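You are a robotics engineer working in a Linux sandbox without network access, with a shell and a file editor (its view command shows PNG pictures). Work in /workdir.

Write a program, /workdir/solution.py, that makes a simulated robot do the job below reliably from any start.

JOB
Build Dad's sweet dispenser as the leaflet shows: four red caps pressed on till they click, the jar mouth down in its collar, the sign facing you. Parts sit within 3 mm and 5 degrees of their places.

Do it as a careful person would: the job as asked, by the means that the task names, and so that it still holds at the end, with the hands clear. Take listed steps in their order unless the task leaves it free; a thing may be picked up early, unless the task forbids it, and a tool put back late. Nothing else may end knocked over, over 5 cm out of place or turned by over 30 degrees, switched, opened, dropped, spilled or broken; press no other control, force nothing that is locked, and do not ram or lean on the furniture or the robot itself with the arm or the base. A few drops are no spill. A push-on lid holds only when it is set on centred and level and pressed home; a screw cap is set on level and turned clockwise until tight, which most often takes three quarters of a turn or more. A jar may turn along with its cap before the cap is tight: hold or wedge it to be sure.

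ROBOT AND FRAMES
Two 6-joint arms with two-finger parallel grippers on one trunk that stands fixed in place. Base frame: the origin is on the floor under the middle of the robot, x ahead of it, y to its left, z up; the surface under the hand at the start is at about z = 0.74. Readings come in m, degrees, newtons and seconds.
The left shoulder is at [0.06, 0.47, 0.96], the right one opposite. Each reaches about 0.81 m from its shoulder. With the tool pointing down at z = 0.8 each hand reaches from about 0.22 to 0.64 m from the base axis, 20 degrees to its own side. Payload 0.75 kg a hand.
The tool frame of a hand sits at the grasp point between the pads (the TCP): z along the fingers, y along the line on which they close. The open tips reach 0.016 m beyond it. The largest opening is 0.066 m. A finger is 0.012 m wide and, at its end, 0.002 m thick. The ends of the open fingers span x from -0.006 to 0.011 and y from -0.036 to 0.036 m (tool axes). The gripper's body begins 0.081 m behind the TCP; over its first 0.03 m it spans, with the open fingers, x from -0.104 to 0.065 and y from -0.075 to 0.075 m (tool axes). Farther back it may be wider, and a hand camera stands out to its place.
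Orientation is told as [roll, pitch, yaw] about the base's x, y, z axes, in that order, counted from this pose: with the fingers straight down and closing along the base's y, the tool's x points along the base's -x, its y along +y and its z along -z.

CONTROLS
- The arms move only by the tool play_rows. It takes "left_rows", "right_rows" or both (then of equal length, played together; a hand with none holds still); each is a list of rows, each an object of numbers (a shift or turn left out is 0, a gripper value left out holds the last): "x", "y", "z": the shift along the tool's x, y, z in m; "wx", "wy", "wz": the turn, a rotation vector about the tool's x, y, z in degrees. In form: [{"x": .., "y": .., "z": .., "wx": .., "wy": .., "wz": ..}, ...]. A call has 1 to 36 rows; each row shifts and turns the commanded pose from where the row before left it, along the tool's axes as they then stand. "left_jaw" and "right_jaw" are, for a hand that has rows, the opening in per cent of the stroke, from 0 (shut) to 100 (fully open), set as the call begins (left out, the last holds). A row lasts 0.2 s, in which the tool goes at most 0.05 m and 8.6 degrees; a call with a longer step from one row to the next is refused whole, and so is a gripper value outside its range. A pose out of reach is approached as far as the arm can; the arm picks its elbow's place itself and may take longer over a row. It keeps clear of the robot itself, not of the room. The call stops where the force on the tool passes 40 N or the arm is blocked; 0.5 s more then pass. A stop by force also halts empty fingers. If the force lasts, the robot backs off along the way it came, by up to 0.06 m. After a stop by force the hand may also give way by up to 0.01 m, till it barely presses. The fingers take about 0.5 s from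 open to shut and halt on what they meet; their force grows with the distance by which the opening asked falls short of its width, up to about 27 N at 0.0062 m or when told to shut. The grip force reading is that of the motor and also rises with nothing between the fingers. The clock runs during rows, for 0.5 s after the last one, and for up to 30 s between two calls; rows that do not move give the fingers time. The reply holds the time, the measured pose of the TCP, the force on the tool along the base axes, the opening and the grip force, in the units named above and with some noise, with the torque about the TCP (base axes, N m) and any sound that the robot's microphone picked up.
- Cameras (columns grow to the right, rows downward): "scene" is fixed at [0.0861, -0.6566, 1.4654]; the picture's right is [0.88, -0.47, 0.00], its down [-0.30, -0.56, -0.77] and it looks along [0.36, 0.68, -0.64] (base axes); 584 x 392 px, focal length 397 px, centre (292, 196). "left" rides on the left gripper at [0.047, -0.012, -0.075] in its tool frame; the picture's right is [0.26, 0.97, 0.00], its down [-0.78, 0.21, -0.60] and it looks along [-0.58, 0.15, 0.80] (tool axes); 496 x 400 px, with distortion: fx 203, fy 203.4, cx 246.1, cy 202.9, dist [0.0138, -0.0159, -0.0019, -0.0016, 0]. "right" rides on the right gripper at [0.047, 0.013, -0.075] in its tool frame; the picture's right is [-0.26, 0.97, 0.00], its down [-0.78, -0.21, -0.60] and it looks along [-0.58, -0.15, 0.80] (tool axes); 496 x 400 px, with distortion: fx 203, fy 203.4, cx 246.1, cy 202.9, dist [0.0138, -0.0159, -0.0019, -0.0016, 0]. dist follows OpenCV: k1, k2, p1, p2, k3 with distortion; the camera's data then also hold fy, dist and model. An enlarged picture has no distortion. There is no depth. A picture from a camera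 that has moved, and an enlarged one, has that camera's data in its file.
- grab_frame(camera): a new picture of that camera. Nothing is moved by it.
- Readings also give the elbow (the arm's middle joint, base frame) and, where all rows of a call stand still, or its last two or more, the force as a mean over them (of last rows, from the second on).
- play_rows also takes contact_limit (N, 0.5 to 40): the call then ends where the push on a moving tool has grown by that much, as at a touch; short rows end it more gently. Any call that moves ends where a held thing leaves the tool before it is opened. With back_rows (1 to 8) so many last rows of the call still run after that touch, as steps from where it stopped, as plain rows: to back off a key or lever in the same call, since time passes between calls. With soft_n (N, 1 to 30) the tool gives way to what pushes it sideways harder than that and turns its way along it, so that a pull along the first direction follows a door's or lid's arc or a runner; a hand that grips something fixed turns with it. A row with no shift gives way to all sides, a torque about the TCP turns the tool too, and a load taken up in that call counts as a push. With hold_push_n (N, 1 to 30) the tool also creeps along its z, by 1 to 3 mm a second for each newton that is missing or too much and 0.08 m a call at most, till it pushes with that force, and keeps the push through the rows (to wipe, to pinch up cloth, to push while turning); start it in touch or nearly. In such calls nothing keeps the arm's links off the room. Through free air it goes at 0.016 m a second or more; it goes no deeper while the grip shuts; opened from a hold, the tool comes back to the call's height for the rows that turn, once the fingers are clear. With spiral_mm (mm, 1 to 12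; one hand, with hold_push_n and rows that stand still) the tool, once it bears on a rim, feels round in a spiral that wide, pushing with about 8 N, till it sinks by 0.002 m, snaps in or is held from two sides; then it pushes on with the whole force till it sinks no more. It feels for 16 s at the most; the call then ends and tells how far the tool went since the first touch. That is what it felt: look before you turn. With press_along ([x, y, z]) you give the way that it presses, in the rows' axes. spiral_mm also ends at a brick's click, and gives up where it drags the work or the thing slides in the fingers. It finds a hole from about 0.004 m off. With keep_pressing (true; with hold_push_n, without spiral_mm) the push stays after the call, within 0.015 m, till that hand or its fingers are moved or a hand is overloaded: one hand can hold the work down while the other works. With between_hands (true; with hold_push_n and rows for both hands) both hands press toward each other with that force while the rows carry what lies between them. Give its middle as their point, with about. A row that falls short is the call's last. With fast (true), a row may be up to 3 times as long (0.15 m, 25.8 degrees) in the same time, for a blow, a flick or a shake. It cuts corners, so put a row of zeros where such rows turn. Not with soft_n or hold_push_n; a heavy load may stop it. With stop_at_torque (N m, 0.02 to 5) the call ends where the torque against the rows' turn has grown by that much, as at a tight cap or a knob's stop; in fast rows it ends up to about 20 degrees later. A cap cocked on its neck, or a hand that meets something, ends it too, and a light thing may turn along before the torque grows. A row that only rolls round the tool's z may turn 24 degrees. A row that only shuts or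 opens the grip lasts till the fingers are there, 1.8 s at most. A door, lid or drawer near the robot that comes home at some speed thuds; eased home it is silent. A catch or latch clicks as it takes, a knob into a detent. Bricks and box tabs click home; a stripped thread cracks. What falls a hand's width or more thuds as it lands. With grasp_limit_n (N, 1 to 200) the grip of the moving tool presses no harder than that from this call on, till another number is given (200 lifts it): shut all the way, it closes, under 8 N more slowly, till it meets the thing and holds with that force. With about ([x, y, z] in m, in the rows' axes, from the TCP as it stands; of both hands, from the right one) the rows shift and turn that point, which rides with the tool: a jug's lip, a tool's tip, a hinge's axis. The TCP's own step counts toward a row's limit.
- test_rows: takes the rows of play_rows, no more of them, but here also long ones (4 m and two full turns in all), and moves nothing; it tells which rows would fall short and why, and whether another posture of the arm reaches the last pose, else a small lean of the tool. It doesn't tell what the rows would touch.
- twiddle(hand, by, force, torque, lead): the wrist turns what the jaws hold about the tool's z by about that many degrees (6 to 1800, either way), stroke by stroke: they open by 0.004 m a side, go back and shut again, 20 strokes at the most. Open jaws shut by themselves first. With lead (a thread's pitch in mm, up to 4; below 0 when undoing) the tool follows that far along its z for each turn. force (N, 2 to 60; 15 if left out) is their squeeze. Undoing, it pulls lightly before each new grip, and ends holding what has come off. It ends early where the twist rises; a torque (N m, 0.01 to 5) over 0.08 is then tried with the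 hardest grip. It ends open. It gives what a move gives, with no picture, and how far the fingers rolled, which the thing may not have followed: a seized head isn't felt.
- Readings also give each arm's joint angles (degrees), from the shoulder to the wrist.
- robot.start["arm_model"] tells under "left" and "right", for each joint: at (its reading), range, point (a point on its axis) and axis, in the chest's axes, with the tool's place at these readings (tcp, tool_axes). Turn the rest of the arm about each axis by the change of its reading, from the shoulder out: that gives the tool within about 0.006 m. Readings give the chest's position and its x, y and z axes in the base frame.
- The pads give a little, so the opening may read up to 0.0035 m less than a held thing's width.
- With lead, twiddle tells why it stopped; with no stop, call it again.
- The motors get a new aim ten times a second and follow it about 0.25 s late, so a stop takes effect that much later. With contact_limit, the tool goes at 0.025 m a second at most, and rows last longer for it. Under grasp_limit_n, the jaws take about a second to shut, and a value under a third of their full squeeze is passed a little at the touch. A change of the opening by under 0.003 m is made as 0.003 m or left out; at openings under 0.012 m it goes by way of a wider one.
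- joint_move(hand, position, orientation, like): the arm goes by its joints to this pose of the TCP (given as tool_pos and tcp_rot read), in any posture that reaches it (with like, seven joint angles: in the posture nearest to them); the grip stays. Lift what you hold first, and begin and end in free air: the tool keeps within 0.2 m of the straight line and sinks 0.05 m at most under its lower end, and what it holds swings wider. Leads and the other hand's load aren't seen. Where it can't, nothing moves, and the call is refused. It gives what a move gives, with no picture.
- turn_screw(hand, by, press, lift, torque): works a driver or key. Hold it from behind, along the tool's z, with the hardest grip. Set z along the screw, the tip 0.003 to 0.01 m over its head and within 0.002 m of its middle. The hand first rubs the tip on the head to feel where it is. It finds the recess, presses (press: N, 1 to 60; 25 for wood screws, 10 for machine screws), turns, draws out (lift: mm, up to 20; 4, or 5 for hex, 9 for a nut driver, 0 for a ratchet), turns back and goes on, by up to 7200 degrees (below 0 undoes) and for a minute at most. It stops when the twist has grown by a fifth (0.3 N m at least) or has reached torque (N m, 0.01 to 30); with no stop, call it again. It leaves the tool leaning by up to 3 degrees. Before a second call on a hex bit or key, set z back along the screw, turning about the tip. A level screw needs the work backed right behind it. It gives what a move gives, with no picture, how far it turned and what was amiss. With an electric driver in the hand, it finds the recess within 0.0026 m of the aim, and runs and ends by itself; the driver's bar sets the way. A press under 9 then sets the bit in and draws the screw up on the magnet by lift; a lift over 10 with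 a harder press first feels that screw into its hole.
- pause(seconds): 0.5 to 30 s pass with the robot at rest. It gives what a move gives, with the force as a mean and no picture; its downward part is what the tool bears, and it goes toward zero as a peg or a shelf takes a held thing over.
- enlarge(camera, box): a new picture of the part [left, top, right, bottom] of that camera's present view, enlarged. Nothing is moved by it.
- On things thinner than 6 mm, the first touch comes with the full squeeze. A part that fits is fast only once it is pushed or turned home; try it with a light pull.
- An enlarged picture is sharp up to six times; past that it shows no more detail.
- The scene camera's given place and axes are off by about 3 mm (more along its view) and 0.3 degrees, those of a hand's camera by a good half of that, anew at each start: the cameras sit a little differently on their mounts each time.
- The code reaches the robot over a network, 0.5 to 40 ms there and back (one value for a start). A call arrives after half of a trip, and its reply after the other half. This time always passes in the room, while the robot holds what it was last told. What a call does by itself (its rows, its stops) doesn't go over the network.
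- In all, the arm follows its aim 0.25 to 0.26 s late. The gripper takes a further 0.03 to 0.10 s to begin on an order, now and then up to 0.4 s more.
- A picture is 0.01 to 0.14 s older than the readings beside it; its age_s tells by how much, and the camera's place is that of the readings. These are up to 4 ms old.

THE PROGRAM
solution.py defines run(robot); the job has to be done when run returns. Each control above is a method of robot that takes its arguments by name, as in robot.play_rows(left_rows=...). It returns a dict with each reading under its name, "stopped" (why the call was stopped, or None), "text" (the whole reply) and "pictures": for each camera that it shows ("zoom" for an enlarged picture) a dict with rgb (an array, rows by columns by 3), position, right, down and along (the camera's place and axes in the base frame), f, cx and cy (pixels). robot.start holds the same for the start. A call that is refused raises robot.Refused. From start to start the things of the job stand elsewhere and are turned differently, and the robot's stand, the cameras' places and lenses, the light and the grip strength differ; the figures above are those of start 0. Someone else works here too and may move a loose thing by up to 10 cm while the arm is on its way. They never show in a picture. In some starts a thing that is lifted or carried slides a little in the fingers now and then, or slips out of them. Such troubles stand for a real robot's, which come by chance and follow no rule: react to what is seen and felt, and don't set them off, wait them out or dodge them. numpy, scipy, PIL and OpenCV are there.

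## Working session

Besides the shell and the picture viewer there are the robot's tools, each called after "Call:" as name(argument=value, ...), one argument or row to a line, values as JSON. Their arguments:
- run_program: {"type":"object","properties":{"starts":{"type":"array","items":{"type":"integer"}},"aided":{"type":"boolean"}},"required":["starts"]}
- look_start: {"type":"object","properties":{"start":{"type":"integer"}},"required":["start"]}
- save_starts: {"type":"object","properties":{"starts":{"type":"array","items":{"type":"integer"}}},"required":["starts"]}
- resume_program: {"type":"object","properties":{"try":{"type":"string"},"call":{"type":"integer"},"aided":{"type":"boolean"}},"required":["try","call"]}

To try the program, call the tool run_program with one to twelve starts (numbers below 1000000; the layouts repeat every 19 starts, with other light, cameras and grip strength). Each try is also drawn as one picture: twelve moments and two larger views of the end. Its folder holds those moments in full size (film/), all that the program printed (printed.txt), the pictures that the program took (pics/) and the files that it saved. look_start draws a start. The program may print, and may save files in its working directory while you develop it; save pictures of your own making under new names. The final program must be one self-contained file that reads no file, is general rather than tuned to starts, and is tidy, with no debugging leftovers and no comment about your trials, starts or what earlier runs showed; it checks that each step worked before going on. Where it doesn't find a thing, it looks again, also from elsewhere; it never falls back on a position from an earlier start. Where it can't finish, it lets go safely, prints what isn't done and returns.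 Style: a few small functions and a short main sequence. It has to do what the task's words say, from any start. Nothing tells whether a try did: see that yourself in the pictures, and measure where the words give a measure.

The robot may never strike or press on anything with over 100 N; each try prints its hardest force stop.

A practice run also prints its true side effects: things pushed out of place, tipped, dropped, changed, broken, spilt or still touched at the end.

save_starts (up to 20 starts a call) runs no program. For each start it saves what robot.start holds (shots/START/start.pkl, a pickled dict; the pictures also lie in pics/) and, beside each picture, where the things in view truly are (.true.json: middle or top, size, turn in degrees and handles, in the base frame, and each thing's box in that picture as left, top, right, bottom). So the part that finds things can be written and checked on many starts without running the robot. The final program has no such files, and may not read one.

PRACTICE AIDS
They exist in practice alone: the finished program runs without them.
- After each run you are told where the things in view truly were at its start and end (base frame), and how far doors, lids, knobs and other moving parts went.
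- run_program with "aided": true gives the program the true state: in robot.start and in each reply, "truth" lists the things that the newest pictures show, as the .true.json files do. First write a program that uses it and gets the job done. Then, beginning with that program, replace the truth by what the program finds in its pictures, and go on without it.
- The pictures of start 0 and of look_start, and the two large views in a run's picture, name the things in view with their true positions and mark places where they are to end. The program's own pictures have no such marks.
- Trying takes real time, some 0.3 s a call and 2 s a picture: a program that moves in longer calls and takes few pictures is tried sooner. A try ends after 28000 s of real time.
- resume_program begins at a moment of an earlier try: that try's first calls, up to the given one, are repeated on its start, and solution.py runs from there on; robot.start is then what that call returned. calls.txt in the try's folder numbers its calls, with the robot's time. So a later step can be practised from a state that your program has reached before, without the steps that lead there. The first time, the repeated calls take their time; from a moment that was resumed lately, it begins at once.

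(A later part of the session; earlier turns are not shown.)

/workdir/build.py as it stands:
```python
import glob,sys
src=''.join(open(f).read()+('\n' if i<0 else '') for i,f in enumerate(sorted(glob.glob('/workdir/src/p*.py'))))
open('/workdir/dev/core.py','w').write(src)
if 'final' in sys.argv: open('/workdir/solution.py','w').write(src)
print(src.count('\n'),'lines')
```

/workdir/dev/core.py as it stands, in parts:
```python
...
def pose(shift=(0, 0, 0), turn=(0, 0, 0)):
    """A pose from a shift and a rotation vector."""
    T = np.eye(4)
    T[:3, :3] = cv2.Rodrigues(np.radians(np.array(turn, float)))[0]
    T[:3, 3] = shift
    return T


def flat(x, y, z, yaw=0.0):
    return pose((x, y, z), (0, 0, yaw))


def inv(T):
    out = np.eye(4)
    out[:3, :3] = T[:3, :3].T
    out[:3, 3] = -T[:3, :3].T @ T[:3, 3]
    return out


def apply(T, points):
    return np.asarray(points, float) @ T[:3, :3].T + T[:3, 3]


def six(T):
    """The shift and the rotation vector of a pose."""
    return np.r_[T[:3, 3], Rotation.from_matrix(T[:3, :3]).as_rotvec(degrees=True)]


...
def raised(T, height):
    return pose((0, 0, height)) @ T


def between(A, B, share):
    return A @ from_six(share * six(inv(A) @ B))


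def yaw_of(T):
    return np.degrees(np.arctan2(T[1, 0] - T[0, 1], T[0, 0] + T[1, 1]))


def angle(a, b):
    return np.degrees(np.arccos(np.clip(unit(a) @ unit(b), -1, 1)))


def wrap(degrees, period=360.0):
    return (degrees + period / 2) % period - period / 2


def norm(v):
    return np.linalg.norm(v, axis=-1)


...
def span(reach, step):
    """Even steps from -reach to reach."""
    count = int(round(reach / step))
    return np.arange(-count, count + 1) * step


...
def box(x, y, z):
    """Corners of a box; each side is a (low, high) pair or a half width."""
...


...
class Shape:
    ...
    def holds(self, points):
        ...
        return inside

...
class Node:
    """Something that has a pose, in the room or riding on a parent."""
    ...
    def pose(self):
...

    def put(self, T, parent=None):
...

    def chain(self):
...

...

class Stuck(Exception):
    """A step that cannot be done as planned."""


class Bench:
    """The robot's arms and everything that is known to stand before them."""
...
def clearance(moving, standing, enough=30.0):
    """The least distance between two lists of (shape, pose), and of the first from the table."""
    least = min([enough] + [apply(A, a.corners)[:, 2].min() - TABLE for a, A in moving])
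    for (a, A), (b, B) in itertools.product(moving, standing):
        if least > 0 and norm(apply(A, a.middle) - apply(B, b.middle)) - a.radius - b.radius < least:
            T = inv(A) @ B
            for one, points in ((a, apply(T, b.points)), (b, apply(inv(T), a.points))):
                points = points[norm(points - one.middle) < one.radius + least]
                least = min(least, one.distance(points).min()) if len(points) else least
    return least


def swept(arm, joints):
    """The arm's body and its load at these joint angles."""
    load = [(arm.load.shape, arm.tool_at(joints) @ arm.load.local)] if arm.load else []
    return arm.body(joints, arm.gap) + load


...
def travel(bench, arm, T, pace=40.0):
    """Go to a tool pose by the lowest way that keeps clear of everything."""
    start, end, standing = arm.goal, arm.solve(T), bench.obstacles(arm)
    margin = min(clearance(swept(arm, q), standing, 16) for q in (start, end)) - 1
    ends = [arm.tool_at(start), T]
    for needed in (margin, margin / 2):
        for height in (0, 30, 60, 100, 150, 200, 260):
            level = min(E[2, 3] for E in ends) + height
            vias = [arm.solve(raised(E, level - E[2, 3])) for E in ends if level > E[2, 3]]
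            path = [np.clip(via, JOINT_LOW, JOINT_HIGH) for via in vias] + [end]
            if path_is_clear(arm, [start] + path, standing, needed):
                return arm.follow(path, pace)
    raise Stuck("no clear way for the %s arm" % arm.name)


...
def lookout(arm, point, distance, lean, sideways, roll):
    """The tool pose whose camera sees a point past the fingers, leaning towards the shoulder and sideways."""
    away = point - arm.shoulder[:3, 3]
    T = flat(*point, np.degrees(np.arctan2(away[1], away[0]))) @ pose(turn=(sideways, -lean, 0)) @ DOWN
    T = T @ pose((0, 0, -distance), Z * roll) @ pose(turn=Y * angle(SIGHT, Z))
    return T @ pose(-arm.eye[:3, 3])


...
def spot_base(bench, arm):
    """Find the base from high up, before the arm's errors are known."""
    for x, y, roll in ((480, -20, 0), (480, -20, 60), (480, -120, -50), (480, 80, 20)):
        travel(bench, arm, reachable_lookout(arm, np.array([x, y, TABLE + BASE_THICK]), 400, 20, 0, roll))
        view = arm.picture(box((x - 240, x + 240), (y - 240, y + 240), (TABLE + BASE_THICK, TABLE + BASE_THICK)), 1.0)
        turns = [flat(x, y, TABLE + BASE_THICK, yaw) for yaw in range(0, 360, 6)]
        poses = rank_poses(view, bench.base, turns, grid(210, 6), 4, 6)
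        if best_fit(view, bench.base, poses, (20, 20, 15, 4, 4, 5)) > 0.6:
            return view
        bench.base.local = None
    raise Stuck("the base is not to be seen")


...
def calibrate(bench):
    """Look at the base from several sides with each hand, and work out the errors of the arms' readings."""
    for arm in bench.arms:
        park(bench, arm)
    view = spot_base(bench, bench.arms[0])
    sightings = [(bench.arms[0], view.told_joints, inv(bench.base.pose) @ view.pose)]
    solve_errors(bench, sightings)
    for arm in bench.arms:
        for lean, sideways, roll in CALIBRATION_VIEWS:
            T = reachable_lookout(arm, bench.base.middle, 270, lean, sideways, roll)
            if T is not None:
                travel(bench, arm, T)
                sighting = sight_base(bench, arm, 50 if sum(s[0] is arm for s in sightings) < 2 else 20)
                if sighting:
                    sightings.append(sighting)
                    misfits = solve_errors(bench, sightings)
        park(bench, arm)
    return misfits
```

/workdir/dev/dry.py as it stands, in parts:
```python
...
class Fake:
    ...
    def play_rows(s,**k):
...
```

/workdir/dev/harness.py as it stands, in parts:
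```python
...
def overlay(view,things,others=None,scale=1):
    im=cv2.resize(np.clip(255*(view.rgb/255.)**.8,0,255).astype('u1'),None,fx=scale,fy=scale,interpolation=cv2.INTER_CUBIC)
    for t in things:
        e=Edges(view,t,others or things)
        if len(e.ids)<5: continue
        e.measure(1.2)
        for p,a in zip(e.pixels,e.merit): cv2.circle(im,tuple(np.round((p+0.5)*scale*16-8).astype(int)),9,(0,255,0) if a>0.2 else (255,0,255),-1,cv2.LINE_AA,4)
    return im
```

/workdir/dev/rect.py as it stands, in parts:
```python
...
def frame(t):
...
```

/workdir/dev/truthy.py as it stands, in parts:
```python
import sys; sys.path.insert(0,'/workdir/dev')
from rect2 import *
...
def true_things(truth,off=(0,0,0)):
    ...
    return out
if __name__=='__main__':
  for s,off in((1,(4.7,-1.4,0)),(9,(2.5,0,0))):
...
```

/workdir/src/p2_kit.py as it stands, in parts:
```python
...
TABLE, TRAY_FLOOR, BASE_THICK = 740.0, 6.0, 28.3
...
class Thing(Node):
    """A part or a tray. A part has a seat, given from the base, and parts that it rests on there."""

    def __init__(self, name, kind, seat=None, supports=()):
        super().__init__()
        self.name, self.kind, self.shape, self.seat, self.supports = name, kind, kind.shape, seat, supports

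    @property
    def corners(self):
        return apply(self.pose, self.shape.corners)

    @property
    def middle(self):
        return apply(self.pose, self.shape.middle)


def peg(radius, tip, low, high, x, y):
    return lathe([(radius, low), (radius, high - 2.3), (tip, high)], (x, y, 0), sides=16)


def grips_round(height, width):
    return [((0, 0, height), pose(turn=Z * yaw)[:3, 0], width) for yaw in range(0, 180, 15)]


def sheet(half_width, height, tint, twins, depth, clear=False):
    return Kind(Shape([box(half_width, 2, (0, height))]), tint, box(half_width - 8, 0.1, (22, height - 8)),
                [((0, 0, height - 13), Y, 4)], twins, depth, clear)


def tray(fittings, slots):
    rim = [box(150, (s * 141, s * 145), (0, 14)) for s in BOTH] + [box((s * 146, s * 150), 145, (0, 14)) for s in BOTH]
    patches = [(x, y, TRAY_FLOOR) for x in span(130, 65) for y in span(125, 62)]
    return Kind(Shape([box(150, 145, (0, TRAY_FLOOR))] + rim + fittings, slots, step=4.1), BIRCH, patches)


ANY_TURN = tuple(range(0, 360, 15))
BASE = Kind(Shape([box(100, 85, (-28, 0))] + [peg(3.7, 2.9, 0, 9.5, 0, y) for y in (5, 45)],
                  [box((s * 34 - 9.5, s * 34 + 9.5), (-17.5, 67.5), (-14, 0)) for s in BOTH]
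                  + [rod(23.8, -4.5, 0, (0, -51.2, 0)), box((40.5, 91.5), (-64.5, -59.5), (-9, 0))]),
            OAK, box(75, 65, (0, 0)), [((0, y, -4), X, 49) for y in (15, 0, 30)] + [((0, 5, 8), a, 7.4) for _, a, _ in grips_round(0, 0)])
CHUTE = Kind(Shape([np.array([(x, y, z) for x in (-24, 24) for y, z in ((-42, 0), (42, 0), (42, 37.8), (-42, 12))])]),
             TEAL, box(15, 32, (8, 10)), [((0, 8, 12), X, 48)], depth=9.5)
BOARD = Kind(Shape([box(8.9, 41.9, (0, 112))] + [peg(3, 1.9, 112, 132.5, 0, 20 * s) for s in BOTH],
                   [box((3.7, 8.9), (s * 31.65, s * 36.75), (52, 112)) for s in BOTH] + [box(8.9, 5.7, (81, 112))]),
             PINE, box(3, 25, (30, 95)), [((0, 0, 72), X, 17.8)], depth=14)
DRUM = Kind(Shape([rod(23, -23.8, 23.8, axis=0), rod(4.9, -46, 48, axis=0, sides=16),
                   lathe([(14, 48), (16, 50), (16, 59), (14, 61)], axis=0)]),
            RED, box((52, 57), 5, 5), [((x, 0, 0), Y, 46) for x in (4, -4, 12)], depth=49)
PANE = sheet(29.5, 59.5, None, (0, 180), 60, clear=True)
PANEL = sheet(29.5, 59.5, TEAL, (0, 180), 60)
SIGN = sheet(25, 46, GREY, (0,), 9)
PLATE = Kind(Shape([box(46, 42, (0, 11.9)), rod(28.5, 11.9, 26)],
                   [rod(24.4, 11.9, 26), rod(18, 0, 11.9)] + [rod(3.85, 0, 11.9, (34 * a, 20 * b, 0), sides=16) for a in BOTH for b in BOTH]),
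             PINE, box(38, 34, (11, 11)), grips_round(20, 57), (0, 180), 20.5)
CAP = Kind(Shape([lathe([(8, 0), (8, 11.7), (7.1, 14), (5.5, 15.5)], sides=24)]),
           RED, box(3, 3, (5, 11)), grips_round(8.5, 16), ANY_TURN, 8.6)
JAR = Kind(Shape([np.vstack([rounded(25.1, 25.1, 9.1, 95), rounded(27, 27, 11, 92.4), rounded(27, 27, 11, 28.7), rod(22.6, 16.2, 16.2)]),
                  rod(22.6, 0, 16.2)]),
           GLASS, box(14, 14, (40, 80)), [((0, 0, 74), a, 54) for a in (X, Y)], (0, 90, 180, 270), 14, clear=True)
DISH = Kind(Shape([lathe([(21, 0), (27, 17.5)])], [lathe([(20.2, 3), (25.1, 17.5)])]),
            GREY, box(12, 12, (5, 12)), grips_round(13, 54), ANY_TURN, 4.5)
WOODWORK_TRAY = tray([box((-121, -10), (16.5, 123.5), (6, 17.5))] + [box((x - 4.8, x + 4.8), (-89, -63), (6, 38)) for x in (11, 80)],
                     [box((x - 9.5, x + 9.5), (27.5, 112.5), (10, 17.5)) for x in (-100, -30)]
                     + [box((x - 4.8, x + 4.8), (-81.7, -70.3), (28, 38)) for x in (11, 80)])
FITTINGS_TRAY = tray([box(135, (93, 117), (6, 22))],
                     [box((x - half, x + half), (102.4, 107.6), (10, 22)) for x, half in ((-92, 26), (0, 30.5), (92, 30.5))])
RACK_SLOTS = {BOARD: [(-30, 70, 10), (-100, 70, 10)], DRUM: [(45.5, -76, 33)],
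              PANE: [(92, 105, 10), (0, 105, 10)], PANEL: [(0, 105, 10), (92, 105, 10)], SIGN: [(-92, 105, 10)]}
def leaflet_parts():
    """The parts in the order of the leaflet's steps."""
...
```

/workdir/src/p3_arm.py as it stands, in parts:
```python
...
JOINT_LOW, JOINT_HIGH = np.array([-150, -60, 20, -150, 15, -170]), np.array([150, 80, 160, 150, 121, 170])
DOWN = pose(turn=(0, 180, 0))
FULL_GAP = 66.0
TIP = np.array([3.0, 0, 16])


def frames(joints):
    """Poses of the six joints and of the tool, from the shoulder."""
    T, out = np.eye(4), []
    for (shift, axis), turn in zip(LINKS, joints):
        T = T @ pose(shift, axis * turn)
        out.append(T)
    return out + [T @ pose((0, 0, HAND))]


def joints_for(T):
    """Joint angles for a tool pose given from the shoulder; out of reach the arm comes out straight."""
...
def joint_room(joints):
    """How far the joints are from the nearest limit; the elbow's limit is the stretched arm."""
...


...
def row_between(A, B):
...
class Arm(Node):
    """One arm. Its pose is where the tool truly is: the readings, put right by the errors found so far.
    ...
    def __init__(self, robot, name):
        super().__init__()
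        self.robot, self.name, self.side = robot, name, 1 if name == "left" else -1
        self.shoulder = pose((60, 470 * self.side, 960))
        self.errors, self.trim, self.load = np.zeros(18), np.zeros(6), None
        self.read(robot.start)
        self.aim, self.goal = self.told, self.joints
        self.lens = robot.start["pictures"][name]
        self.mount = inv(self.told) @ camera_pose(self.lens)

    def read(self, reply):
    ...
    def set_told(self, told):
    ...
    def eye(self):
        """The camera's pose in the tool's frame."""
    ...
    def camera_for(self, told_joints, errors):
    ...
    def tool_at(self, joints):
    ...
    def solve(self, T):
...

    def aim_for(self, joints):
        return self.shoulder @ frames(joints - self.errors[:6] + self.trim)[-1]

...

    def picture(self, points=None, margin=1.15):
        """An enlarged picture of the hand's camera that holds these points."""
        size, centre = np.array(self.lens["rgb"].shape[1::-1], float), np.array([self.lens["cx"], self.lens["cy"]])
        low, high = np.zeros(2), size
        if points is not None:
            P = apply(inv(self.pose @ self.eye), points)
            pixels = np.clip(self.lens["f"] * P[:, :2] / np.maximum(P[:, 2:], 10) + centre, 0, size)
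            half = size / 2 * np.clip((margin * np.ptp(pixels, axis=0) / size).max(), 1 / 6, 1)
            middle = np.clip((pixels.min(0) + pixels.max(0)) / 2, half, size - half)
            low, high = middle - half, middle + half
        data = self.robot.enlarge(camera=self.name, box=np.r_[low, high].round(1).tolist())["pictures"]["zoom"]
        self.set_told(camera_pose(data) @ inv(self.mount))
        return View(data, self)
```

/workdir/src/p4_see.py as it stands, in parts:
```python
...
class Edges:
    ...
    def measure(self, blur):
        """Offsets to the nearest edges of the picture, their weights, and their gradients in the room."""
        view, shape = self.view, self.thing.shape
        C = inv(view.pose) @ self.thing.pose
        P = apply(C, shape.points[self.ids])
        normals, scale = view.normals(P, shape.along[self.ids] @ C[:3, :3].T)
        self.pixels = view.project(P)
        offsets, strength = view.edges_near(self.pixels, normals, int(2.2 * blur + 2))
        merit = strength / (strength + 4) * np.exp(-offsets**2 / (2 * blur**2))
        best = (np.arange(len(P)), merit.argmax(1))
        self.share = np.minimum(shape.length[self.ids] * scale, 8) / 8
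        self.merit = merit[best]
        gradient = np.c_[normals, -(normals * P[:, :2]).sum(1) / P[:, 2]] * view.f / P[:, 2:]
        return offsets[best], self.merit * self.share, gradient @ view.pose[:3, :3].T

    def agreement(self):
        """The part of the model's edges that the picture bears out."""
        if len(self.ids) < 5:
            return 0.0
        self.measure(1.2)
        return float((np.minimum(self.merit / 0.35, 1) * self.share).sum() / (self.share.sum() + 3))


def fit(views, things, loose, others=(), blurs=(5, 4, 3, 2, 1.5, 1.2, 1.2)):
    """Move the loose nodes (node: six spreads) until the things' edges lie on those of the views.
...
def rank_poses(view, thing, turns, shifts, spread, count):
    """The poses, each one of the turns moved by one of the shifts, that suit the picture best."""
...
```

```bash
cd /workdir/src; python3 - <<'E'
s=open('p3_arm.py').read()
s=s.replace('''        self.errors, self.trim, self.load = np.zeros(18), np.zeros(6), None
        self.read(robot.start)
        self.aim, self.goal = self.told, self.joints
''','''        self.errors, self.load, self.hold = np.zeros(18), None, Node(pose(PAD), self)
        self.read(robot.start)
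        self.aim = self.told
''')
s=s.replace("TIP = np.array([3.0, 0, 16])","PAD, TIP = np.array([3.0, 0, 11]), np.array([3.0, 0, 16])")
a=s.index("    def aim_for"); b=s.index("    def picture")
s=s[:a]+'''    @property
    def goal(self):
        """The joint angles at which the last command would leave the arm if nothing held it back."""
        return joints_for(inv(self.shoulder) @ self.aim) + self.errors[:6]

    @property
    def carried(self):
        """The load's pose in the tool's frame."""
        return self.hold.local @ self.load.local

    def take_up_lag(self):
        """Count further moves from where the arm has got to. For free air only."""
        self.aim = self.told

    def play(self, aims, **options):
        """Send the arm through these commanded poses, one a row."""
        for first in range(0, len(aims), 36):
            chunk = aims[first:first + 36]
            rows = [row_between(a, b) for a, b in zip([self.aim] + chunk, chunk)]
            self.read(self.robot.play_rows(**{self.name + "_rows": rows}, **options))
            self.aim = chunk[-1]
            if self.reply["stopped"]:
                self.take_up_lag()
                raise Stuck("the %s arm was stopped: %s" % (self.name, self.reply["stopped"]))

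    def follow(self, path, pace=40.0):
        """Go through a list of joint vectors, in rows of at most pace mm."""
        aims = []
        for a, b in zip([self.goal] + path, path):
            count, excess = 0, 2
            while excess > 1:
                count = int(count * excess) + 1
                poses = [self.shoulder @ frames(a + (b - a) * k / count - self.errors[:6])[-1] for k in range(count + 1)]
                steps = np.array([six(inv(A) @ B) for A, B in zip(poses, poses[1:])])
                excess = max(norm(steps[:, :3]).max() / pace, norm(steps[:, 3:]).max() / min(8.2, pace / 2.5))
            aims += poses[1:]
        self.play(aims)

    def slide(self, T, pace=15.0):
        """Go straight to a tool pose."""
        start = self.tool_at(self.goal)
        step = six(inv(start) @ T)
        count = int(max(norm(step[:3]) / 15, norm(step[3:]) / 6)) + 1
        self.follow([self.solve(between(start, T, (k + 1) / count)) for k in range(count)], pace)

    def relax(self):
        """Stop pressing on whatever holds the arm back."""
        self.slide(self.pose)

    def jaw(self, gap):
        self.play([self.aim] * 3, **{self.name + "_jaw": float(np.clip(100 * gap / FULL_GAP, 0, 100))})

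'''+s[b:]
s=s.replace('''def frames(joints):''','''class Stuck(Exception):
    """A step that cannot be done as planned."""


def frames(joints):''')
open('p3_arm.py','w').write(s)

s=open('p4_see.py').read()
s=s.replace('''        self.merit = merit[best]
''','''        self.support = np.clip(((strength * np.exp(-offsets**2 / 2.5)).max(1) - 1.3) / 2.2, 0, 1)
''').replace("return offsets[best], self.merit * self.share,","return offsets[best], merit[best] * self.share,")
s=s.replace("(np.minimum(self.merit / 0.35, 1) * self.share).sum() / (self.share.sum() + 3)","(self.support * self.share).sum() / (self.share.sum() + 1)")
s+='''

def best_fit(view, thing, poses, spreads, others=()):
    """Fit a thing from each of these poses and leave it at the best; gives its agreement."""
    results = [(0.0, thing.local)]
    for T in poses:
        thing.put(T, thing.parent)
        results.append((fit([view], [thing], {thing: spreads}, others)[thing], thing.local))
    agreement, thing.local = max(results, key=lambda r: r[0])
    return agreement


def grid(reach, step):
    return np.array([(x, y, 0) for x in span(reach, step) for y in span(reach, step)], float)
'''
open('p4_see.py','w').write(s)
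E
sed -i 's/zip(e.pixels,e.merit)/zip(e.pixels,e.support)/; s/if a>0.2 else/if a>0.5 else/' ../dev/harness.py
cat > p5_plan.py <<'E'

# ------------------------------------------------------------------------------------ getting about


class Bench:
    """The robot's arms and everything that stands before them."""

    def __init__(self, robot):
        self.arms = [Arm(robot, "left"), Arm(robot, "right")]
        self.base, self.parts = Thing("base", BASE), leaflet_parts()
        self.trays = [Thing("woodwork tray", WOODWORK_TRAY), Thing("fittings tray", FITTINGS_TRAY)]

    def other(self, arm):
        return self.arms[arm is self.arms[0]]

    def known(self):
        return [t for t in [self.base] + self.trays + self.parts if t.local is not None]

    def built(self):
        """The base and the parts that sit on it."""
        return [t for t in self.known() if self.base in t.chain()]

    def standing(self, but=()):
        """Shapes and poses of the things that no hand holds."""
        return [(t.shape, t.pose) for t in self.known() if t not in but and all(t is not a.load for a in self.arms)]

    def floor(self, points):
        """The height of the surface under each point."""
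        heights = np.full(len(points), TABLE)
        for thing, half, top in [(t, (146, 141), TRAY_FLOOR) for t in self.trays] + [(self.base, (100, 85), BASE_THICK)]:
            if thing.local is not None:
                heights[(np.abs(apply(inv(thing.pose), points)[:, :2]) < half).all(1)] = TABLE + top
        return heights

    def seat(self, part):
        """Where a part belongs, going by how the parts under it truly stand."""
        nominal = self.base.pose @ part.seat
        offsets = [six(inv(nominal) @ s.pose @ inv(self.base.pose @ s.seat @ s.twin) @ nominal) for s in part.supports]
        return nominal @ pose(np.mean(offsets, axis=0)[:3]) if offsets else nominal


def clearance(moving, standing, enough=30.0):
    """The least distance between two lists of (shape, pose), and of the first from the table."""
    least = min([enough] + [apply(A, a.corners)[:, 2].min() - TABLE for a, A in moving])
    for (a, A), (b, B) in itertools.product(moving, standing):
        if least > 0 and norm(apply(A, a.middle) - apply(B, b.middle)) - a.radius - b.radius < least:
            T = inv(A) @ B
            for one, points in ((a, apply(T, b.points)), (b, apply(inv(T), a.points))):
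                points = points[norm(points - one.middle) < one.radius + least]
                least = min(least, one.distance(points).min()) if len(points) else least
    return least


def swept(arm, joints):
    """The arm's body and its load at these joint angles."""
    load = [(arm.load.shape, arm.tool_at(joints) @ arm.carried)] if arm.load else []
    return arm.body(joints, arm.gap) + load


def path_is_clear(arm, path, standing, margin):
    for a, b in zip(path, path[1:]):
        count = int(np.abs(b - a) @ [10, 10, 8, 4, 4, 2] / 30) + 1
        if any(clearance(swept(arm, a + (b - a) * k / count), standing, margin) < margin for k in range(1, count + 1)):
            return False
    return True


def travel(bench, arm, T):
    """Go to a tool pose by the lowest way that keeps clear of everything."""
    arm.take_up_lag()
    other, start, end = bench.other(arm), arm.joints, arm.solve(T)
    standing, ends = bench.standing() + other.body(other.joints, other.gap), [arm.pose, T]
    margin = max(min(clearance(swept(arm, q), standing, 20) for q in (start, end)) - 1, 2)
    for needed in (margin, margin / 2):
        for height in (0, 30, 60, 100, 150, 200, 260):
            level = min(E[2, 3] for E in ends) + height
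            vias = [arm.solve(raised(E, level - E[2, 3])) for E in ends if level > E[2, 3]]
            path = [np.clip(via, JOINT_LOW, JOINT_HIGH) for via in vias] + [end]
            if path_is_clear(arm, [start] + path, standing, needed):
                arm.follow(path, 25 if arm.load else 40)
                return arm.take_up_lag()
    raise Stuck("no clear way for the %s arm" % arm.name)


def park(bench, arm):
    T = flat(270, 430 * arm.side, 1120) @ DOWN
    if norm(arm.pose[:3, 3] - T[:3, 3]) > 30:
        travel(bench, arm, T)


def lookout(arm, point, distance, lean, sideways, roll):
    """The tool pose whose camera sees a point past the fingers, leaning towards the shoulder and sideways."""
    away = point - arm.shoulder[:3, 3]
    T = flat(*point, np.degrees(np.arctan2(away[1], away[0]))) @ pose(turn=(sideways, -lean, 0)) @ DOWN
    return T @ pose((0, 0, -distance), Z * roll) @ pose(turn=Y * 5) @ pose(-arm.eye[:3, 3])


def go_and_see(bench, arm, point, distance, lean=15, sideways=0, roll=0):
    """Go to the lookout with the least added lean that the arm reaches; False if there is none."""
    for more in range(0, 45, 5):
        T = lookout(arm, np.asarray(point, float), distance, lean + more, sideways, roll)
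        if arm.room(T) > 6 and clearance(arm.body(arm.solve(T), arm.gap), bench.standing()) > 25:
            travel(bench, arm, T)
            return True
    return False


# ------------------------------------------------------------------------------------ calibration

CALIBRATION_VIEWS = [(20, 0, 0), (10, 20, 70), (40, -10, 80), (15, -25, 10), (35, -20, -70), (5, 5, -85), (35, 25, -10)]


def solve_errors(bench, sightings):
    """Find both arms' errors and the base's place from camera poses seen from the base; gives the misfits."""
    def misfit(values):
        base, rows = flat(*values[:2], TABLE + BASE_THICK, values[2]), []
        for arm, told_joints, seen in sightings:
            errors = values[3:].reshape(2, -1)[bench.arms.index(arm)]
            rows.append(six(inv(arm.camera_for(told_joints, errors)) @ base @ seen) / np.repeat([0.6, 0.13], 3))
        return np.r_[np.ravel(rows), values[3:] / np.tile(Arm.ERROR_SPREAD, 2)]

    guess = np.r_[bench.base.pose[:2, 3], yaw_of(bench.base.pose), bench.arms[0].errors, bench.arms[1].errors]
    values = least_squares(misfit, guess, loss="soft_l1", f_scale=2.0, max_nfev=25).x
    bench.base.put(flat(*values[:2], TABLE + BASE_THICK, values[2]))
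    for arm, errors in zip(bench.arms, values[3:].reshape(2, -1)):
        arm.errors = errors
        arm.set_told(arm.told)
    return np.abs(misfit(values)[:6 * len(sightings)]).reshape(-1, 6).max(1)


def spot_base(bench, arm):
    """Find the base from high up, before the arm's errors are known."""
    base, top = bench.base, TABLE + BASE_THICK
    for x, y, roll in ((490, -20, 0), (490, -20, 60), (490, -120, -50), (490, 80, 20)):
        if go_and_see(bench, arm, (x, y, top), 400, 20, 0, roll):
            view = arm.picture(box(240, 240, 0) + (x, y, top), 1.0)
            turns = [flat(x, y, top, yaw) for yaw in range(0, 360, 6)]
            if best_fit(view, base, rank_poses(view, base, turns, grid(210, 6), 4, 8), (20, 20, 15, 4, 4, 5)) > 0.7:
                return solve_errors(bench, [(arm, view.told_joints, inv(base.pose) @ view.pose)])
            base.local = None
    raise Stuck("the base is not to be seen")


def sight_base(bench, arm, reach):
    """A list with the camera's pose as seen from the base, or an empty one."""
    base, expected = bench.base, bench.base.pose
    view = arm.picture(base.corners, 1.1 + reach / 100)
    turns = [expected @ pose(turn=Z * yaw) for yaw in span(reach / 6, 2.5)]
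    agreement = best_fit(view, base, rank_poses(view, base, turns, grid(reach, 2.5), 3, 3), (20, 20, 20, 5, 5, 5))
    agreement = min(agreement, fit([view], [base], {base: (20, 20, 20, 5, 5, 5)})[base])
    seen = inv(base.pose) @ view.pose
    base.put(expected)
    return [(arm, view.told_joints, seen)] if agreement > 0.75 else []


def calibrate(bench):
    """Look at the base from several sides with each hand, and work out the errors of the arms' readings."""
    for arm in bench.arms:
        park(bench, arm)
    spot_base(bench, bench.arms[0])
    sightings = []
    for arm in bench.arms:
        count = 0
        for k, (lean, sideways, roll) in enumerate(CALIBRATION_VIEWS * 2):
            if count < 7 and go_and_see(bench, arm, bench.base.middle, 270 + 4 * k, lean, sideways, roll):
                sightings += sight_base(bench, arm, 50 if count < 2 else 20)
                misfits = solve_errors(bench, sightings) if sightings else []
                if count > 3 and max(misfits) > 4:
                    del sightings[np.argmax(misfits)]
                count = sum(s[0] is arm for s in sightings)
        if count < 5:
            raise Stuck("the %s arm could not be calibrated" % arm.name)
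        park(bench, arm)
    return solve_errors(bench, sightings)


# ------------------------------------------------------------------------------------ finding things

STANDING = (6, 6, 1.5, 0.4, 0.4, 6)
SURE = 0.62


def spread_for(view, point, step):
    """How many pixels half a step at this point makes."""
    return max(2.0, 0.6 * step * view.f / apply(inv(view.pose), point)[2])


def is_taken(bench, thing, T):
    """Whether another thing of this kind is known to stand there."""
    return any(t is not thing and t.kind is thing.kind and norm(t.middle - apply(T, t.shape.middle)) < 10 for t in bench.known())


def choose(bench, view, thing, poses):
    """Fit a thing from those of the poses that are free; it stays unknown unless the view bears one out."""
    thing.parent, thing.local = None, None
    if best_fit(view, thing, [T for T in poses if not is_taken(bench, thing, T)], STANDING, bench.known()) < SURE:
        thing.local = None
    return thing.local is not None


def find_in_racks(bench, view, thing):
    tray = bench.trays[thing.kind not in (BOARD, DRUM)]
    slots = [tray.pose @ pose(slot) for slot in RACK_SLOTS.get(thing.kind, [])]
    return any(choose(bench, view, thing, [T, T @ pose(turn=Z * 180)] if thing.kind is BOARD else [T]) for T in slots)


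def find_around(bench, view, thing, centre, reach):
    """Search a view for a thing that stands anywhere within reach of a point."""
    step = np.clip(thing.shape.radius / 8, 2.5, 5)
    shifts = grid(reach, step)
    shifts[:, 2] = bench.floor(shifts + centre) - TABLE
    taken = [norm(shifts[:, :2] + centre[:2] - t.middle[:2]) < 14 for t in bench.known() if t.kind is thing.kind and t is not thing]
    shifts = shifts[~np.any(taken, axis=0)] if taken else shifts
    yaws = np.arange(0, 360 / len(thing.kind.twins), 15 if thing.kind.twins is ANY_TURN else 6)
    turns = [flat(*centre[:2], TABLE - thing.shape.corners[:, 2].min(), yaw) for yaw in yaws]
    return choose(bench, view, thing, rank_poses(view, thing, turns, shifts, spread_for(view, centre, step), 5))


def find_tray(bench, arm, tray):
    """Find the tray on this arm's side of the base."""
    for distance, roll in ((440, 0), (480, 50), (480, -50)):
        centre = np.array([bench.base.pose[0, 3] - 40, bench.base.pose[1, 3] + 290 * arm.side, TABLE])
        if go_and_see(bench, arm, centre, distance, 10, 0, roll):
            view = arm.picture(box(260, 230, 0) + centre, 1.0)
            turns = [flat(*centre, yaw - 90) for yaw in span(15, 3)]
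            if choose(bench, view, tray, rank_poses(view, tray, turns, grid(130, 5), 3, 5)):
                return
    raise Stuck("the %s is not to be seen" % tray.name)


def survey(bench):
    """Find the trays and the parts on and beside them."""
    for arm, tray, kinds in zip(bench.arms, bench.trays, [(BOARD, DRUM, CHUTE, DISH), (PANE, PANEL, SIGN, PLATE, JAR, CAP)]):
        find_tray(bench, arm, tray)
        for sideways, roll in ((18, 25), (-18, -25), (0, 80)):
            missing = [p for kind in kinds for p in bench.parts if p.kind is kind and p.local is None]
            if missing and go_and_see(bench, arm, tray.middle, 380, 15, sideways * arm.side, roll * arm.side):
                view = arm.picture(tray.corners, 1.2)
                fit([view], [tray], {tray: STANDING}, bench.known())
                for part in missing:
                    if part.kind in RACK_SLOTS:
                        find_in_racks(bench, view, part)
                    else:
                        find_around(bench, view, part, tray.middle, 230)
        park(bench, arm)


def search(bench, thing, near):
    """Look for a thing round the place where it was last seen, and then all over the bench."""
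    places = [near, near] + [t.middle + offset for t in bench.trays + [bench.base] for offset in ((-70, 0, 0), (70, 0, 0))]
    places += [t.middle + (0, 200 * side, 0) for t, side in zip(bench.trays, (1, -1))]
    for k, place in enumerate(places):
        arm, centre = bench.arms[int(place[1] < 0)], np.r_[place[:2], TABLE + 10]
        park(bench, bench.other(arm))
        if go_and_see(bench, arm, centre, 340, 10, 15 * (-1) ** k, 30 * (-1) ** k):
            view = arm.picture(box(140, 140, (0, 50)) + centre, 1.0)
            if find_in_racks(bench, view, thing) or find_around(bench, view, thing, centre, 130):
                return
    raise Stuck("the %s is not to be found" % thing.name)


def look_again(bench, arm, thing, reach=14):
    """Refine a standing thing's pose from where the arm is; False if it is not there."""
    T, view = thing.pose, arm.picture(np.vstack([thing.corners + d for d in box(reach, reach, 0)]))
    turns = [T] if thing.kind.twins is ANY_TURN else [pose(T[:3, 3], Z * yaw) @ pose(-T[:3, 3]) @ T for yaw in span(reach, 3.5)]
    poses = [T] + rank_poses(view, thing, turns, grid(reach, 1.5), spread_for(view, thing.middle, 1.5), 2)
    if best_fit(view, thing, poses, STANDING, bench.known()) > SURE:
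        return True
    thing.put(T, thing.parent)
    return False
E
cat > p6_grip.py <<'E'

# ------------------------------------------------------------------------------------ planning grips

HOVER = 20.0


class Grip:
    """A way to hold a part: the tool's pose in the part's frame, and the part's width between the pads."""

    def __init__(self, tool, width, rank):
        self.tool, self.width, self.rank = tool, width, rank
        self.open = min(FULL_GAP, width + 16)


def all_grips(kind):
    grips = []
    for rank, (point, axis, width) in enumerate(kind.grips):
        for closing in (np.array(axis), -np.array(axis)):
            T = pose(point)
            T[:3, :3] = np.c_[np.cross(closing, -Z), closing, -Z]
            grips += [Grip(T @ pose(turn=Y * lean) @ pose(-PAD), width, rank) for lean in range(-50, 51, 10)]
    return grips


def backed(T, distance):
    return T @ pose((0, 0, -distance))


def stand_off(thing, T, tool):
    """How far to draw back along the tool until the tips are well above a thing that stands at T."""
    return (apply(T, thing.shape.corners)[:, 2].max() + 22 - apply(tool, TIP)[2]) / max(-tool[2, 2], 0.6)


def strain(arm, tools):
    """What these tool poses cost in lean and in stretch of the arm; infinite out of reach."""
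    joints = [arm.solve(T) - arm.errors[:6] for T in tools]
    room, elbow = min(joint_room(q) for q in joints), min(q[2] for q in joints)
    if room < 3 or max(np.abs(q - joints[0]).max() for q in joints) > 60:
        return np.inf
    return (angle(tools[0][:3, 2], -Z) / 25) ** 2 + (max(0, 62 - elbow) / 16) ** 2 + (max(0, 12 - room) / 8) ** 2


class Station:
    """A pose at which a part is taken or left, and what it costs an arm to do that with some grip."""

    def __init__(self, bench, thing, T, lift):
        self.thing, self.pose, self.lift = thing, T, lift
        self.standing = bench.standing([thing]) + [(thing.shape, T)]

    def tools(self, grip):
        tool = self.pose @ grip.tool
        return [tool, raised(tool, self.lift), backed(tool, stand_off(self.thing, self.pose, tool))]

    def strain(self, arm, grip):
        return strain(arm, self.tools(grip)) if (self.pose @ grip.tool)[2, 2] < -0.55 else np.inf

    def crowding(self, arm, grip):
        tool, lifted, away = self.tools(grip)
        checks = [(T, self.standing) for T in (tool, between(tool, away, 0.4), away)] + [(lifted, self.standing[:-1])]
        cost = 0.0
        for T, standing in checks:
            body = arm.body(arm.solve(T), grip.open)
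            for room, wanted in ((clearance(body[:2], standing, 5), 5), (clearance(body[2:], standing, 15), 15)):
                if room < 0.25 * wanted:
                    return np.inf
                cost = max(cost, 4 * (1 - room / wanted) ** 2)
        return cost


def best_move(arms, source, targets, grips, limit=np.inf):
    """The cheapest (cost, arm, grip, target) that takes a part from one station to one of the others."""
    options = []
    for arm, grip in itertools.product(arms, grips):
        first = source.strain(arm, grip) + (0 if source.thing.kind.twins is ANY_TURN else 0.02 * grip.rank)
        if first < limit:
            options += [(first + target.strain(arm, grip), arm, grip, target) for target in targets]
    best, crowding = (limit, None, None, None), {}
    for cost, arm, grip, target in sorted(options, key=lambda o: o[0]):
        if cost >= best[0]:
            break
        for station in (source, target):
            key = (arm, station is source, (station.pose @ grip.tool).round(1).tobytes())
            if key not in crowding and cost < best[0]:
                crowding[key] = station.crowding(arm, grip)
            cost += crowding.get(key, np.inf)
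        if cost < best[0]:
            best = (cost, arm, grip, target)
    return best


def seat_stations(bench, part):
    seat = bench.seat(part)
    return [Station(bench, part, seat @ pose(turn=Z * twin), part.kind.depth + HOVER) for twin in part.kind.twins]


def free_spots(bench, part):
    """Poses near the middle of the bench at which a part can be put down with room round it."""
    shape, standing, spots = part.shape, bench.standing([part]), []
    foot = shape.corners[shape.corners[:, 2] < shape.corners[:, 2].min() + 12] * [1, 1, 0]
    for offset, yaw in itertools.product(grid(240, 12), part.kind.twins[:1] + (90, 180, 270)):
        T = bench.base.pose @ flat(*offset, yaw)
        T = flat(*T[:2, 3], 0, yaw_of(T))
        floors = bench.floor(apply(T, 1.15 * foot))
        if np.ptp(floors) == 0 and offset[1] > -75:
            spots.append(raised(T, floors[0] - shape.corners[:, 2].min()))
    spots.sort(key=lambda T: max(norm(T[:2, 3] - arm.shoulder[:2, 3]) for arm in bench.arms))
    return (T for T in spots if clearance([(shape, raised(T, 7))], standing, 6.5) > 6)


def plan_move(bench, part):
    """The next move of a part, (arm, grip, station): to its seat, or to where another grip can take it there."""
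    grips, seats = all_grips(part.kind), seat_stations(bench, part)
    source = Station(bench, part, part.pose, 35)
    best = best_move(bench.arms, source, seats, grips)
    if best[0] > 14:
        for spot in itertools.islice(free_spots(bench, part), 40):
            station = Station(bench, part, spot, HOVER)
            first = best_move(bench.arms, source, [station], grips, best[0] - 5)
            second = best_move(bench.arms, station, seats, grips, best[0] - 5 - first[0]) if first[1] else first
            if second[1]:
                best = (first[0] + second[0] + 5, *first[1:])
    if best[1] is None:
        raise Stuck("no grip takes the %s to its place" % part.name)
    return best[1], best[2], best[3], best[3] in seats, best[0]


def base_goal(bench):
    """The base's pose at the front of the mat, square to the trays, and the middle of the gap between them."""
    left, right = [apply(tray.pose, (150 * side, -145, 0)) for tray, side in zip(bench.trays, (1, -1))]
    middle, play = (left + right) / 2, max(0, (left[1] - right[1]) / 2 - 113)
    yaw = np.mean([yaw_of(tray.pose) for tray in bench.trays])
    return flat(middle[0] + 62, np.clip(15, middle[1] - play, middle[1] + play), TABLE + BASE_THICK, yaw), middle[1]
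E
python3 - <<'E'
s=open('p2_kit.py').read()
s=s.replace('''name, kind, kind.shape, seat, supports

''','''name, kind, kind.shape, seat, supports

    @property
    def twin(self):
        """The turn that leaves this part the same and brings it nearest to its seat."""
        yaw = yaw_of(inv(self.chain()[-1].pose @ self.seat) @ self.pose)
        return pose(turn=Z * min(self.kind.twins, key=lambda twin: abs(wrap(twin - yaw))))

''')
open('p2_kit.py','w').write(s)
E
cd ..; python3 build.py; cat > dev/plantest.py <<'E'
import sys,json; sys.path.insert(0,'/workdir/dev')
from truthy import *
from dry import Fake
def layout(s):
    b=Bench(Fake(s)); T={}
    for c in('scene','left','right'):
        for t in json.load(open(f'/workdir/shots/{s}/pics/000_{c}.true.json'))['things']: T[t['name'],tuple(t['centre'])]=t
    ts=true_things(T.values())
    for th in [b.base]+b.trays+b.parts:
        m=[t for t in ts if t.kind is th.kind]
        if m: m.sort(key=lambda t:t.pose[1,3]); th.put(m[0].pose); ts.remove(m[0])
    for tray,kinds in zip(b.trays,((BOARD,DRUM),(PANEL,PANE,SIGN))):
        if tray.local is None:
            p=[p for p in b.parts if p.kind in kinds and p.local is not None][0]; tray.put(p.pose@pose(-np.array(RACK_SLOTS[p.kind][0])))
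    return b
if __name__=='__main__':
  for s in map(int,sys.argv[1:]):
    b=layout(s); b.base.put(base_goal(b)[0]); print(s,b.base.pose[:2,3].round(),end=' '); t0=time.time()
    for p in b.parts:
        if p.local is None: print('?',end=' '); p.put(b.base.pose@p.seat,b.base); continue
        for k in range(3):
            try: arm,g,st,final,cost=plan_move(b,p)
            except Stuck as e: print(p.name[:5],'STUCK',end=' '); p.put(b.base.pose@p.seat,b.base); break
            print('%s%s:%s%+d/%.0f'%(p.name[:2]+p.name[-1],'' if final else '*',arm.name[0].upper(),np.degrees(np.arcsin(-g.tool[2,0])).round(),cost),end=' ')
            p.put(st.pose,b.base if final else None)
            if final: break
    print('%.0fs'%(time.time()-t0))
E
cd /tmp; python3 /workdir/dev/plantest.py 1 5 6 10
```

```text
1095 lines
1 [392.  15.] che:L-10/1 rid:L-10/5 led:L+10/0 drm:L-10/1 acryl STUCK back  STUCK toe:R-20/5 ca1:R+20/7 ca2*:R+10/9 ca2:L+10/2 ca3:R-10/4 ca4:R-10/2 jar:R-30/3 dih:L-30/4 sin:R-20/2 150s
5 [ 392. -103.] che*:L-20/7 che:R+0/0 rid*:L-10/6 rid:R+0/0 led:L-40/7 drm*:L+10/6 drm:R+0/0 acryl STUCK back  STUCK toe:R+0/1 ca1:R+0/2 ca2:R+0/1 ca3:R+0/1 ca4:R+0/1 jar:R+10/0 dih:L-30/5 sin:R-10/1 48s
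6 [342.  43.] che:L+0/0 rid:L-10/0 led:L+0/0 drm:L+0/0 acryl STUCK back  STUCK toe:R-10/5 ca1:R+20/6 ca2:R-20/9 ca3:R-10/3 ca4:R+10/2 jar:R-20/2 dih:L-30/4 sin:R-10/1 38s
10 [445.  -7.] che:L+30/4 rid*:L-10/7 rid:R-20/1 led:L-20/2 drm:L-20/6 acryl STUCK back  STUCK toe:R-20/6 ca1*:R+20/14 ca1:L-30/6 ca2*:R+20/11 ca2:L+20/3 ca3:R-20/7 ca4:R-10/2 jar:R-30/4 dih:L-30/4 sin:R-30/5 239s
```

```bash
cd /workdir/src; python3 - <<'E'
s=open('p6_grip.py').read()
s=s.replace("        self.open = min(FULL_GAP, width + 16)\n","")
a=s.index("class Station"); b=s.index("def free_spots")
s=s[:a]+'''class Station:
    """Equally good poses at which a part is taken or left, and what that costs an arm with some grip."""

    def __init__(self, bench, thing, poses, lift, slack):
        self.thing, self.poses, self.lift, self.slack = thing, poses, lift, slack
        self.standing, self.strains, self.crowdings = bench.standing([thing]), {}, {}

    def gap(self, grip):
        return min(FULL_GAP, grip.width + self.slack)

    def tools(self, grip, T):
        tool = T @ grip.tool
        return [tool, raised(tool, self.lift), backed(tool, stand_off(self.thing, T, tool))]

    def options(self, arm, grip):
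        """(strain, key, pose) for each pose, the easiest first."""
        options = []
        for T in self.poses:
            tool = T @ grip.tool
            key = (arm, (tool.round(2) + 0.0).tobytes())
            if key not in self.strains:
                self.strains[key] = strain(arm, self.tools(grip, T)) if tool[2, 2] < -0.55 else np.inf
            options.append((self.strains[key], key, T))
        return sorted(options, key=lambda option: option[0])

    def crowding(self, arm, grip, T):
        tool, lifted, away = self.tools(grip, T)
        both, cost = self.standing + [(self.thing.shape, T)], 0.0
        for at, standing in ((tool, both), (between(tool, away, 0.4), both), (away, both), (lifted, self.standing)):
            body = arm.body(arm.solve(at), self.gap(grip))
            for shapes, wanted in ((body[:2], min(5, self.slack / 2 - 0.5)), (body[2:], 15)):
                share = clearance(shapes, standing, wanted) / wanted
                if share < 0.3:
                    return np.inf
                cost = max(cost, 4 * (1 - share) ** 2)
        return cost

    def cost(self, arm, grip, limit):
        """The least cost under the limit, and the pose that has it."""
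        best = (limit, None)
        for cost, key, T in self.options(arm, grip):
            if cost < best[0]:
                if key not in self.crowdings:
                    self.crowdings[key] = self.crowding(arm, grip, T)
                if cost + self.crowdings[key] < best[0]:
                    best = (cost + self.crowdings[key], T)
        return best


class Move:
    """One pick and put: which arm, which grip, and the part's pose at the end."""

    def __init__(self, cost, arm=None, grip=None, station=None, target=None):
        self.cost, self.arm, self.grip, self.station, self.target = cost, arm, grip, station, target


def best_move(arms, source, station, grips, limit=np.inf):
    """The cheapest move from one station to another that costs less than the limit."""
    options, best = [], Move(limit)
    for arm, grip in itertools.product(arms, grips):
        least = source.options(arm, grip)[0][0] + grip.rank
        if least < limit:
            options.append((least + station.options(arm, grip)[0][0], arm, grip))
    for least, arm, grip in sorted(options, key=lambda option: option[0]):
        if least >= best.cost:
            break
        put, target = station.cost(arm, grip, best.cost - grip.rank)
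        if target is not None:
            take, start = source.cost(arm, grip, best.cost - grip.rank - put)
            if start is not None:
                best = Move(take + put + grip.rank, arm, grip, station, target)
    return best


'''+s[b:]
a=s.index("def plan_move"); b=s.index("def base_goal")
s=s[:a]+'''def plan_move(bench, part):
    """The next move of a part: to its seat, or else to a spot from which another grip takes it there."""
    grips, seat = all_grips(part.kind), bench.seat(part)
    source = Station(bench, part, [part.pose], 35, 16)
    seats = Station(bench, part, [seat @ pose(turn=Z * twin) for twin in part.kind.twins], part.kind.depth + HOVER, 8)
    best = best_move(bench.arms, source, seats, grips)
    best.final = True
    if best.cost > 16:
        for spot in itertools.islice(free_spots(bench, part), 24):
            station = Station(bench, part, [spot], HOVER, 16)
            first = best_move(bench.arms, source, station, grips, best.cost - 8)
            second = best_move(bench.arms, station, seats, grips, best.cost - 8 - first.cost) if first.arm else first
            if second.arm:
                best, best.cost, best.final = first, first.cost + second.cost + 8, False
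    if best.arm is None:
        raise Stuck("no grip takes the %s to its place" % part.name)
    return best


'''+s[b:]
s=s.replace("grid(240, 12), part.kind.twins[:1] + (90, 180, 270)","grid(230, 18), (0, 90, 180, 270)[:4 // len(part.kind.twins) or 1]")
s=s.replace("width, rank) for lean","width, 0 if len(kind.grips) > 8 else 0.2 * rank) for lean")
open('p6_grip.py','w').write(s)
s=open('p2_kit.py').read()
s=s.replace("(0, 0, height - 13)","(0, 0, height - 9)")
open('p2_kit.py','w').write(s)
E
cd ..; python3 build.py; python3 - <<'E'
s=open('/workdir/dev/plantest.py').read()
s=s.replace("arm,g,st,final,cost=plan_move(b,p)","m=plan_move(b,p); arm,g,final,cost=m.arm,m.grip,m.final,m.cost").replace("st.pose","m.target")
open('/workdir/dev/plantest.py','w').write(s)
E
cd /tmp; (python3 /workdir/dev/plantest.py 1 5 6 17 > /tmp/a.txt &  python3 /workdir/dev/plantest.py 10 8 18 3; wait; cat /tmp/a.txt)
```

```text
1117 lines
10 [445.  -7.] che:L+30/4 rid*:L-10/10 rid:R-20/1 led:L-20/2 drm:L-20/6 ace:R+20/3 back  STUCK toe:R-20/5 ca1*:R+20/16 ca1:L-30/5 ca2*:R+0/13 ca2:L-20/4 ca3:R-20/6 ca4:R-10/2 jar:R-30/4 dih:L-30/4 sin:R-30/5 27s
8 [342.  43.] che:L+0/0 rid:L-10/0 led:L+0/0 drm:L+0/0 ace:R-10/1 bal:R+20/4 toe:R-10/4 ca1:R+20/6 ca2:R-20/10 ca3:R-10/2 ? jar:R-20/2 dih:L-30/4 sin:R-10/1 3s
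18 [392.  -3.] che:L-10/1 rid*:L+0/8 rid:R-10/0 led:L+10/0 drm:L-20/2 ace:R-10/1 bal:R+20/4 toe:R-10/3 ca1:R+20/5 ca2:R-20/7 ca3:R-10/2 ca4:R+0/1 jar:R-20/2 dih:L-30/4 sin:R-10/1 5s
3 [392. -53.] che:L+30/5 rid*:L-10/8 rid:R+0/0 led:L-20/2 drm:L+20/7 ace:R+0/0 bal:R-10/1 toe:R+0/1 ca1:R+10/3 ca2:R-10/2 ca3:R+0/1 ? jar:R-10/1 dih:L-30/4 sin:R-10/1 4s
1 [392.  15.] che:L-10/1 rid:L-10/5 led:L+10/0 drm:L-10/1 ace:R-10/1 bal:R+20/6 toe:R-20/4 ca1:R+20/7 ca2*:R+0/11 ca2:L-10/2 ca3:R-20/3 ca4:R-10/1 jar:R-30/3 dih:L-30/4 sin:R-20/2 17s
5 [ 392. -103.] che*:L-20/10 che:R+0/0 rid*:L-10/9 rid:R+0/0 led:L-40/7 drm*:L+10/9 drm:R+0/0 ace:R+0/0 bal:R+0/0 toe:R+0/1 ca1:R+0/1 ca2:R+0/0 ca3:R+0/0 ca4:R+0/0 jar:R+10/0 dih:L-30/4 sin:R-10/1 6s
6 [342.  43.] che:L+0/0 rid:L-10/0 led:L+0/0 drm:L+0/0 ace:R-10/1 bal:R+20/4 toe:R-10/4 ca1:R+20/6 ca2:R-20/10 ca3:R-10/2 ca4:R+10/2 jar:R-20/2 dih:L-30/4 sin:R-10/1 4s
17 [391. -53.] che:L+30/5 rid*:L-10/8 rid:R+0/0 led:L-20/2 drm:L+20/7 ace:R+0/0 bal:R-10/1 toe:R+0/1 ca1:R+10/2 ca2:R+10/3 ca3:R+0/1 ca4:R+0/0 jar:R-10/1 dih:L-30/4 sin:R-10/1 4s
```

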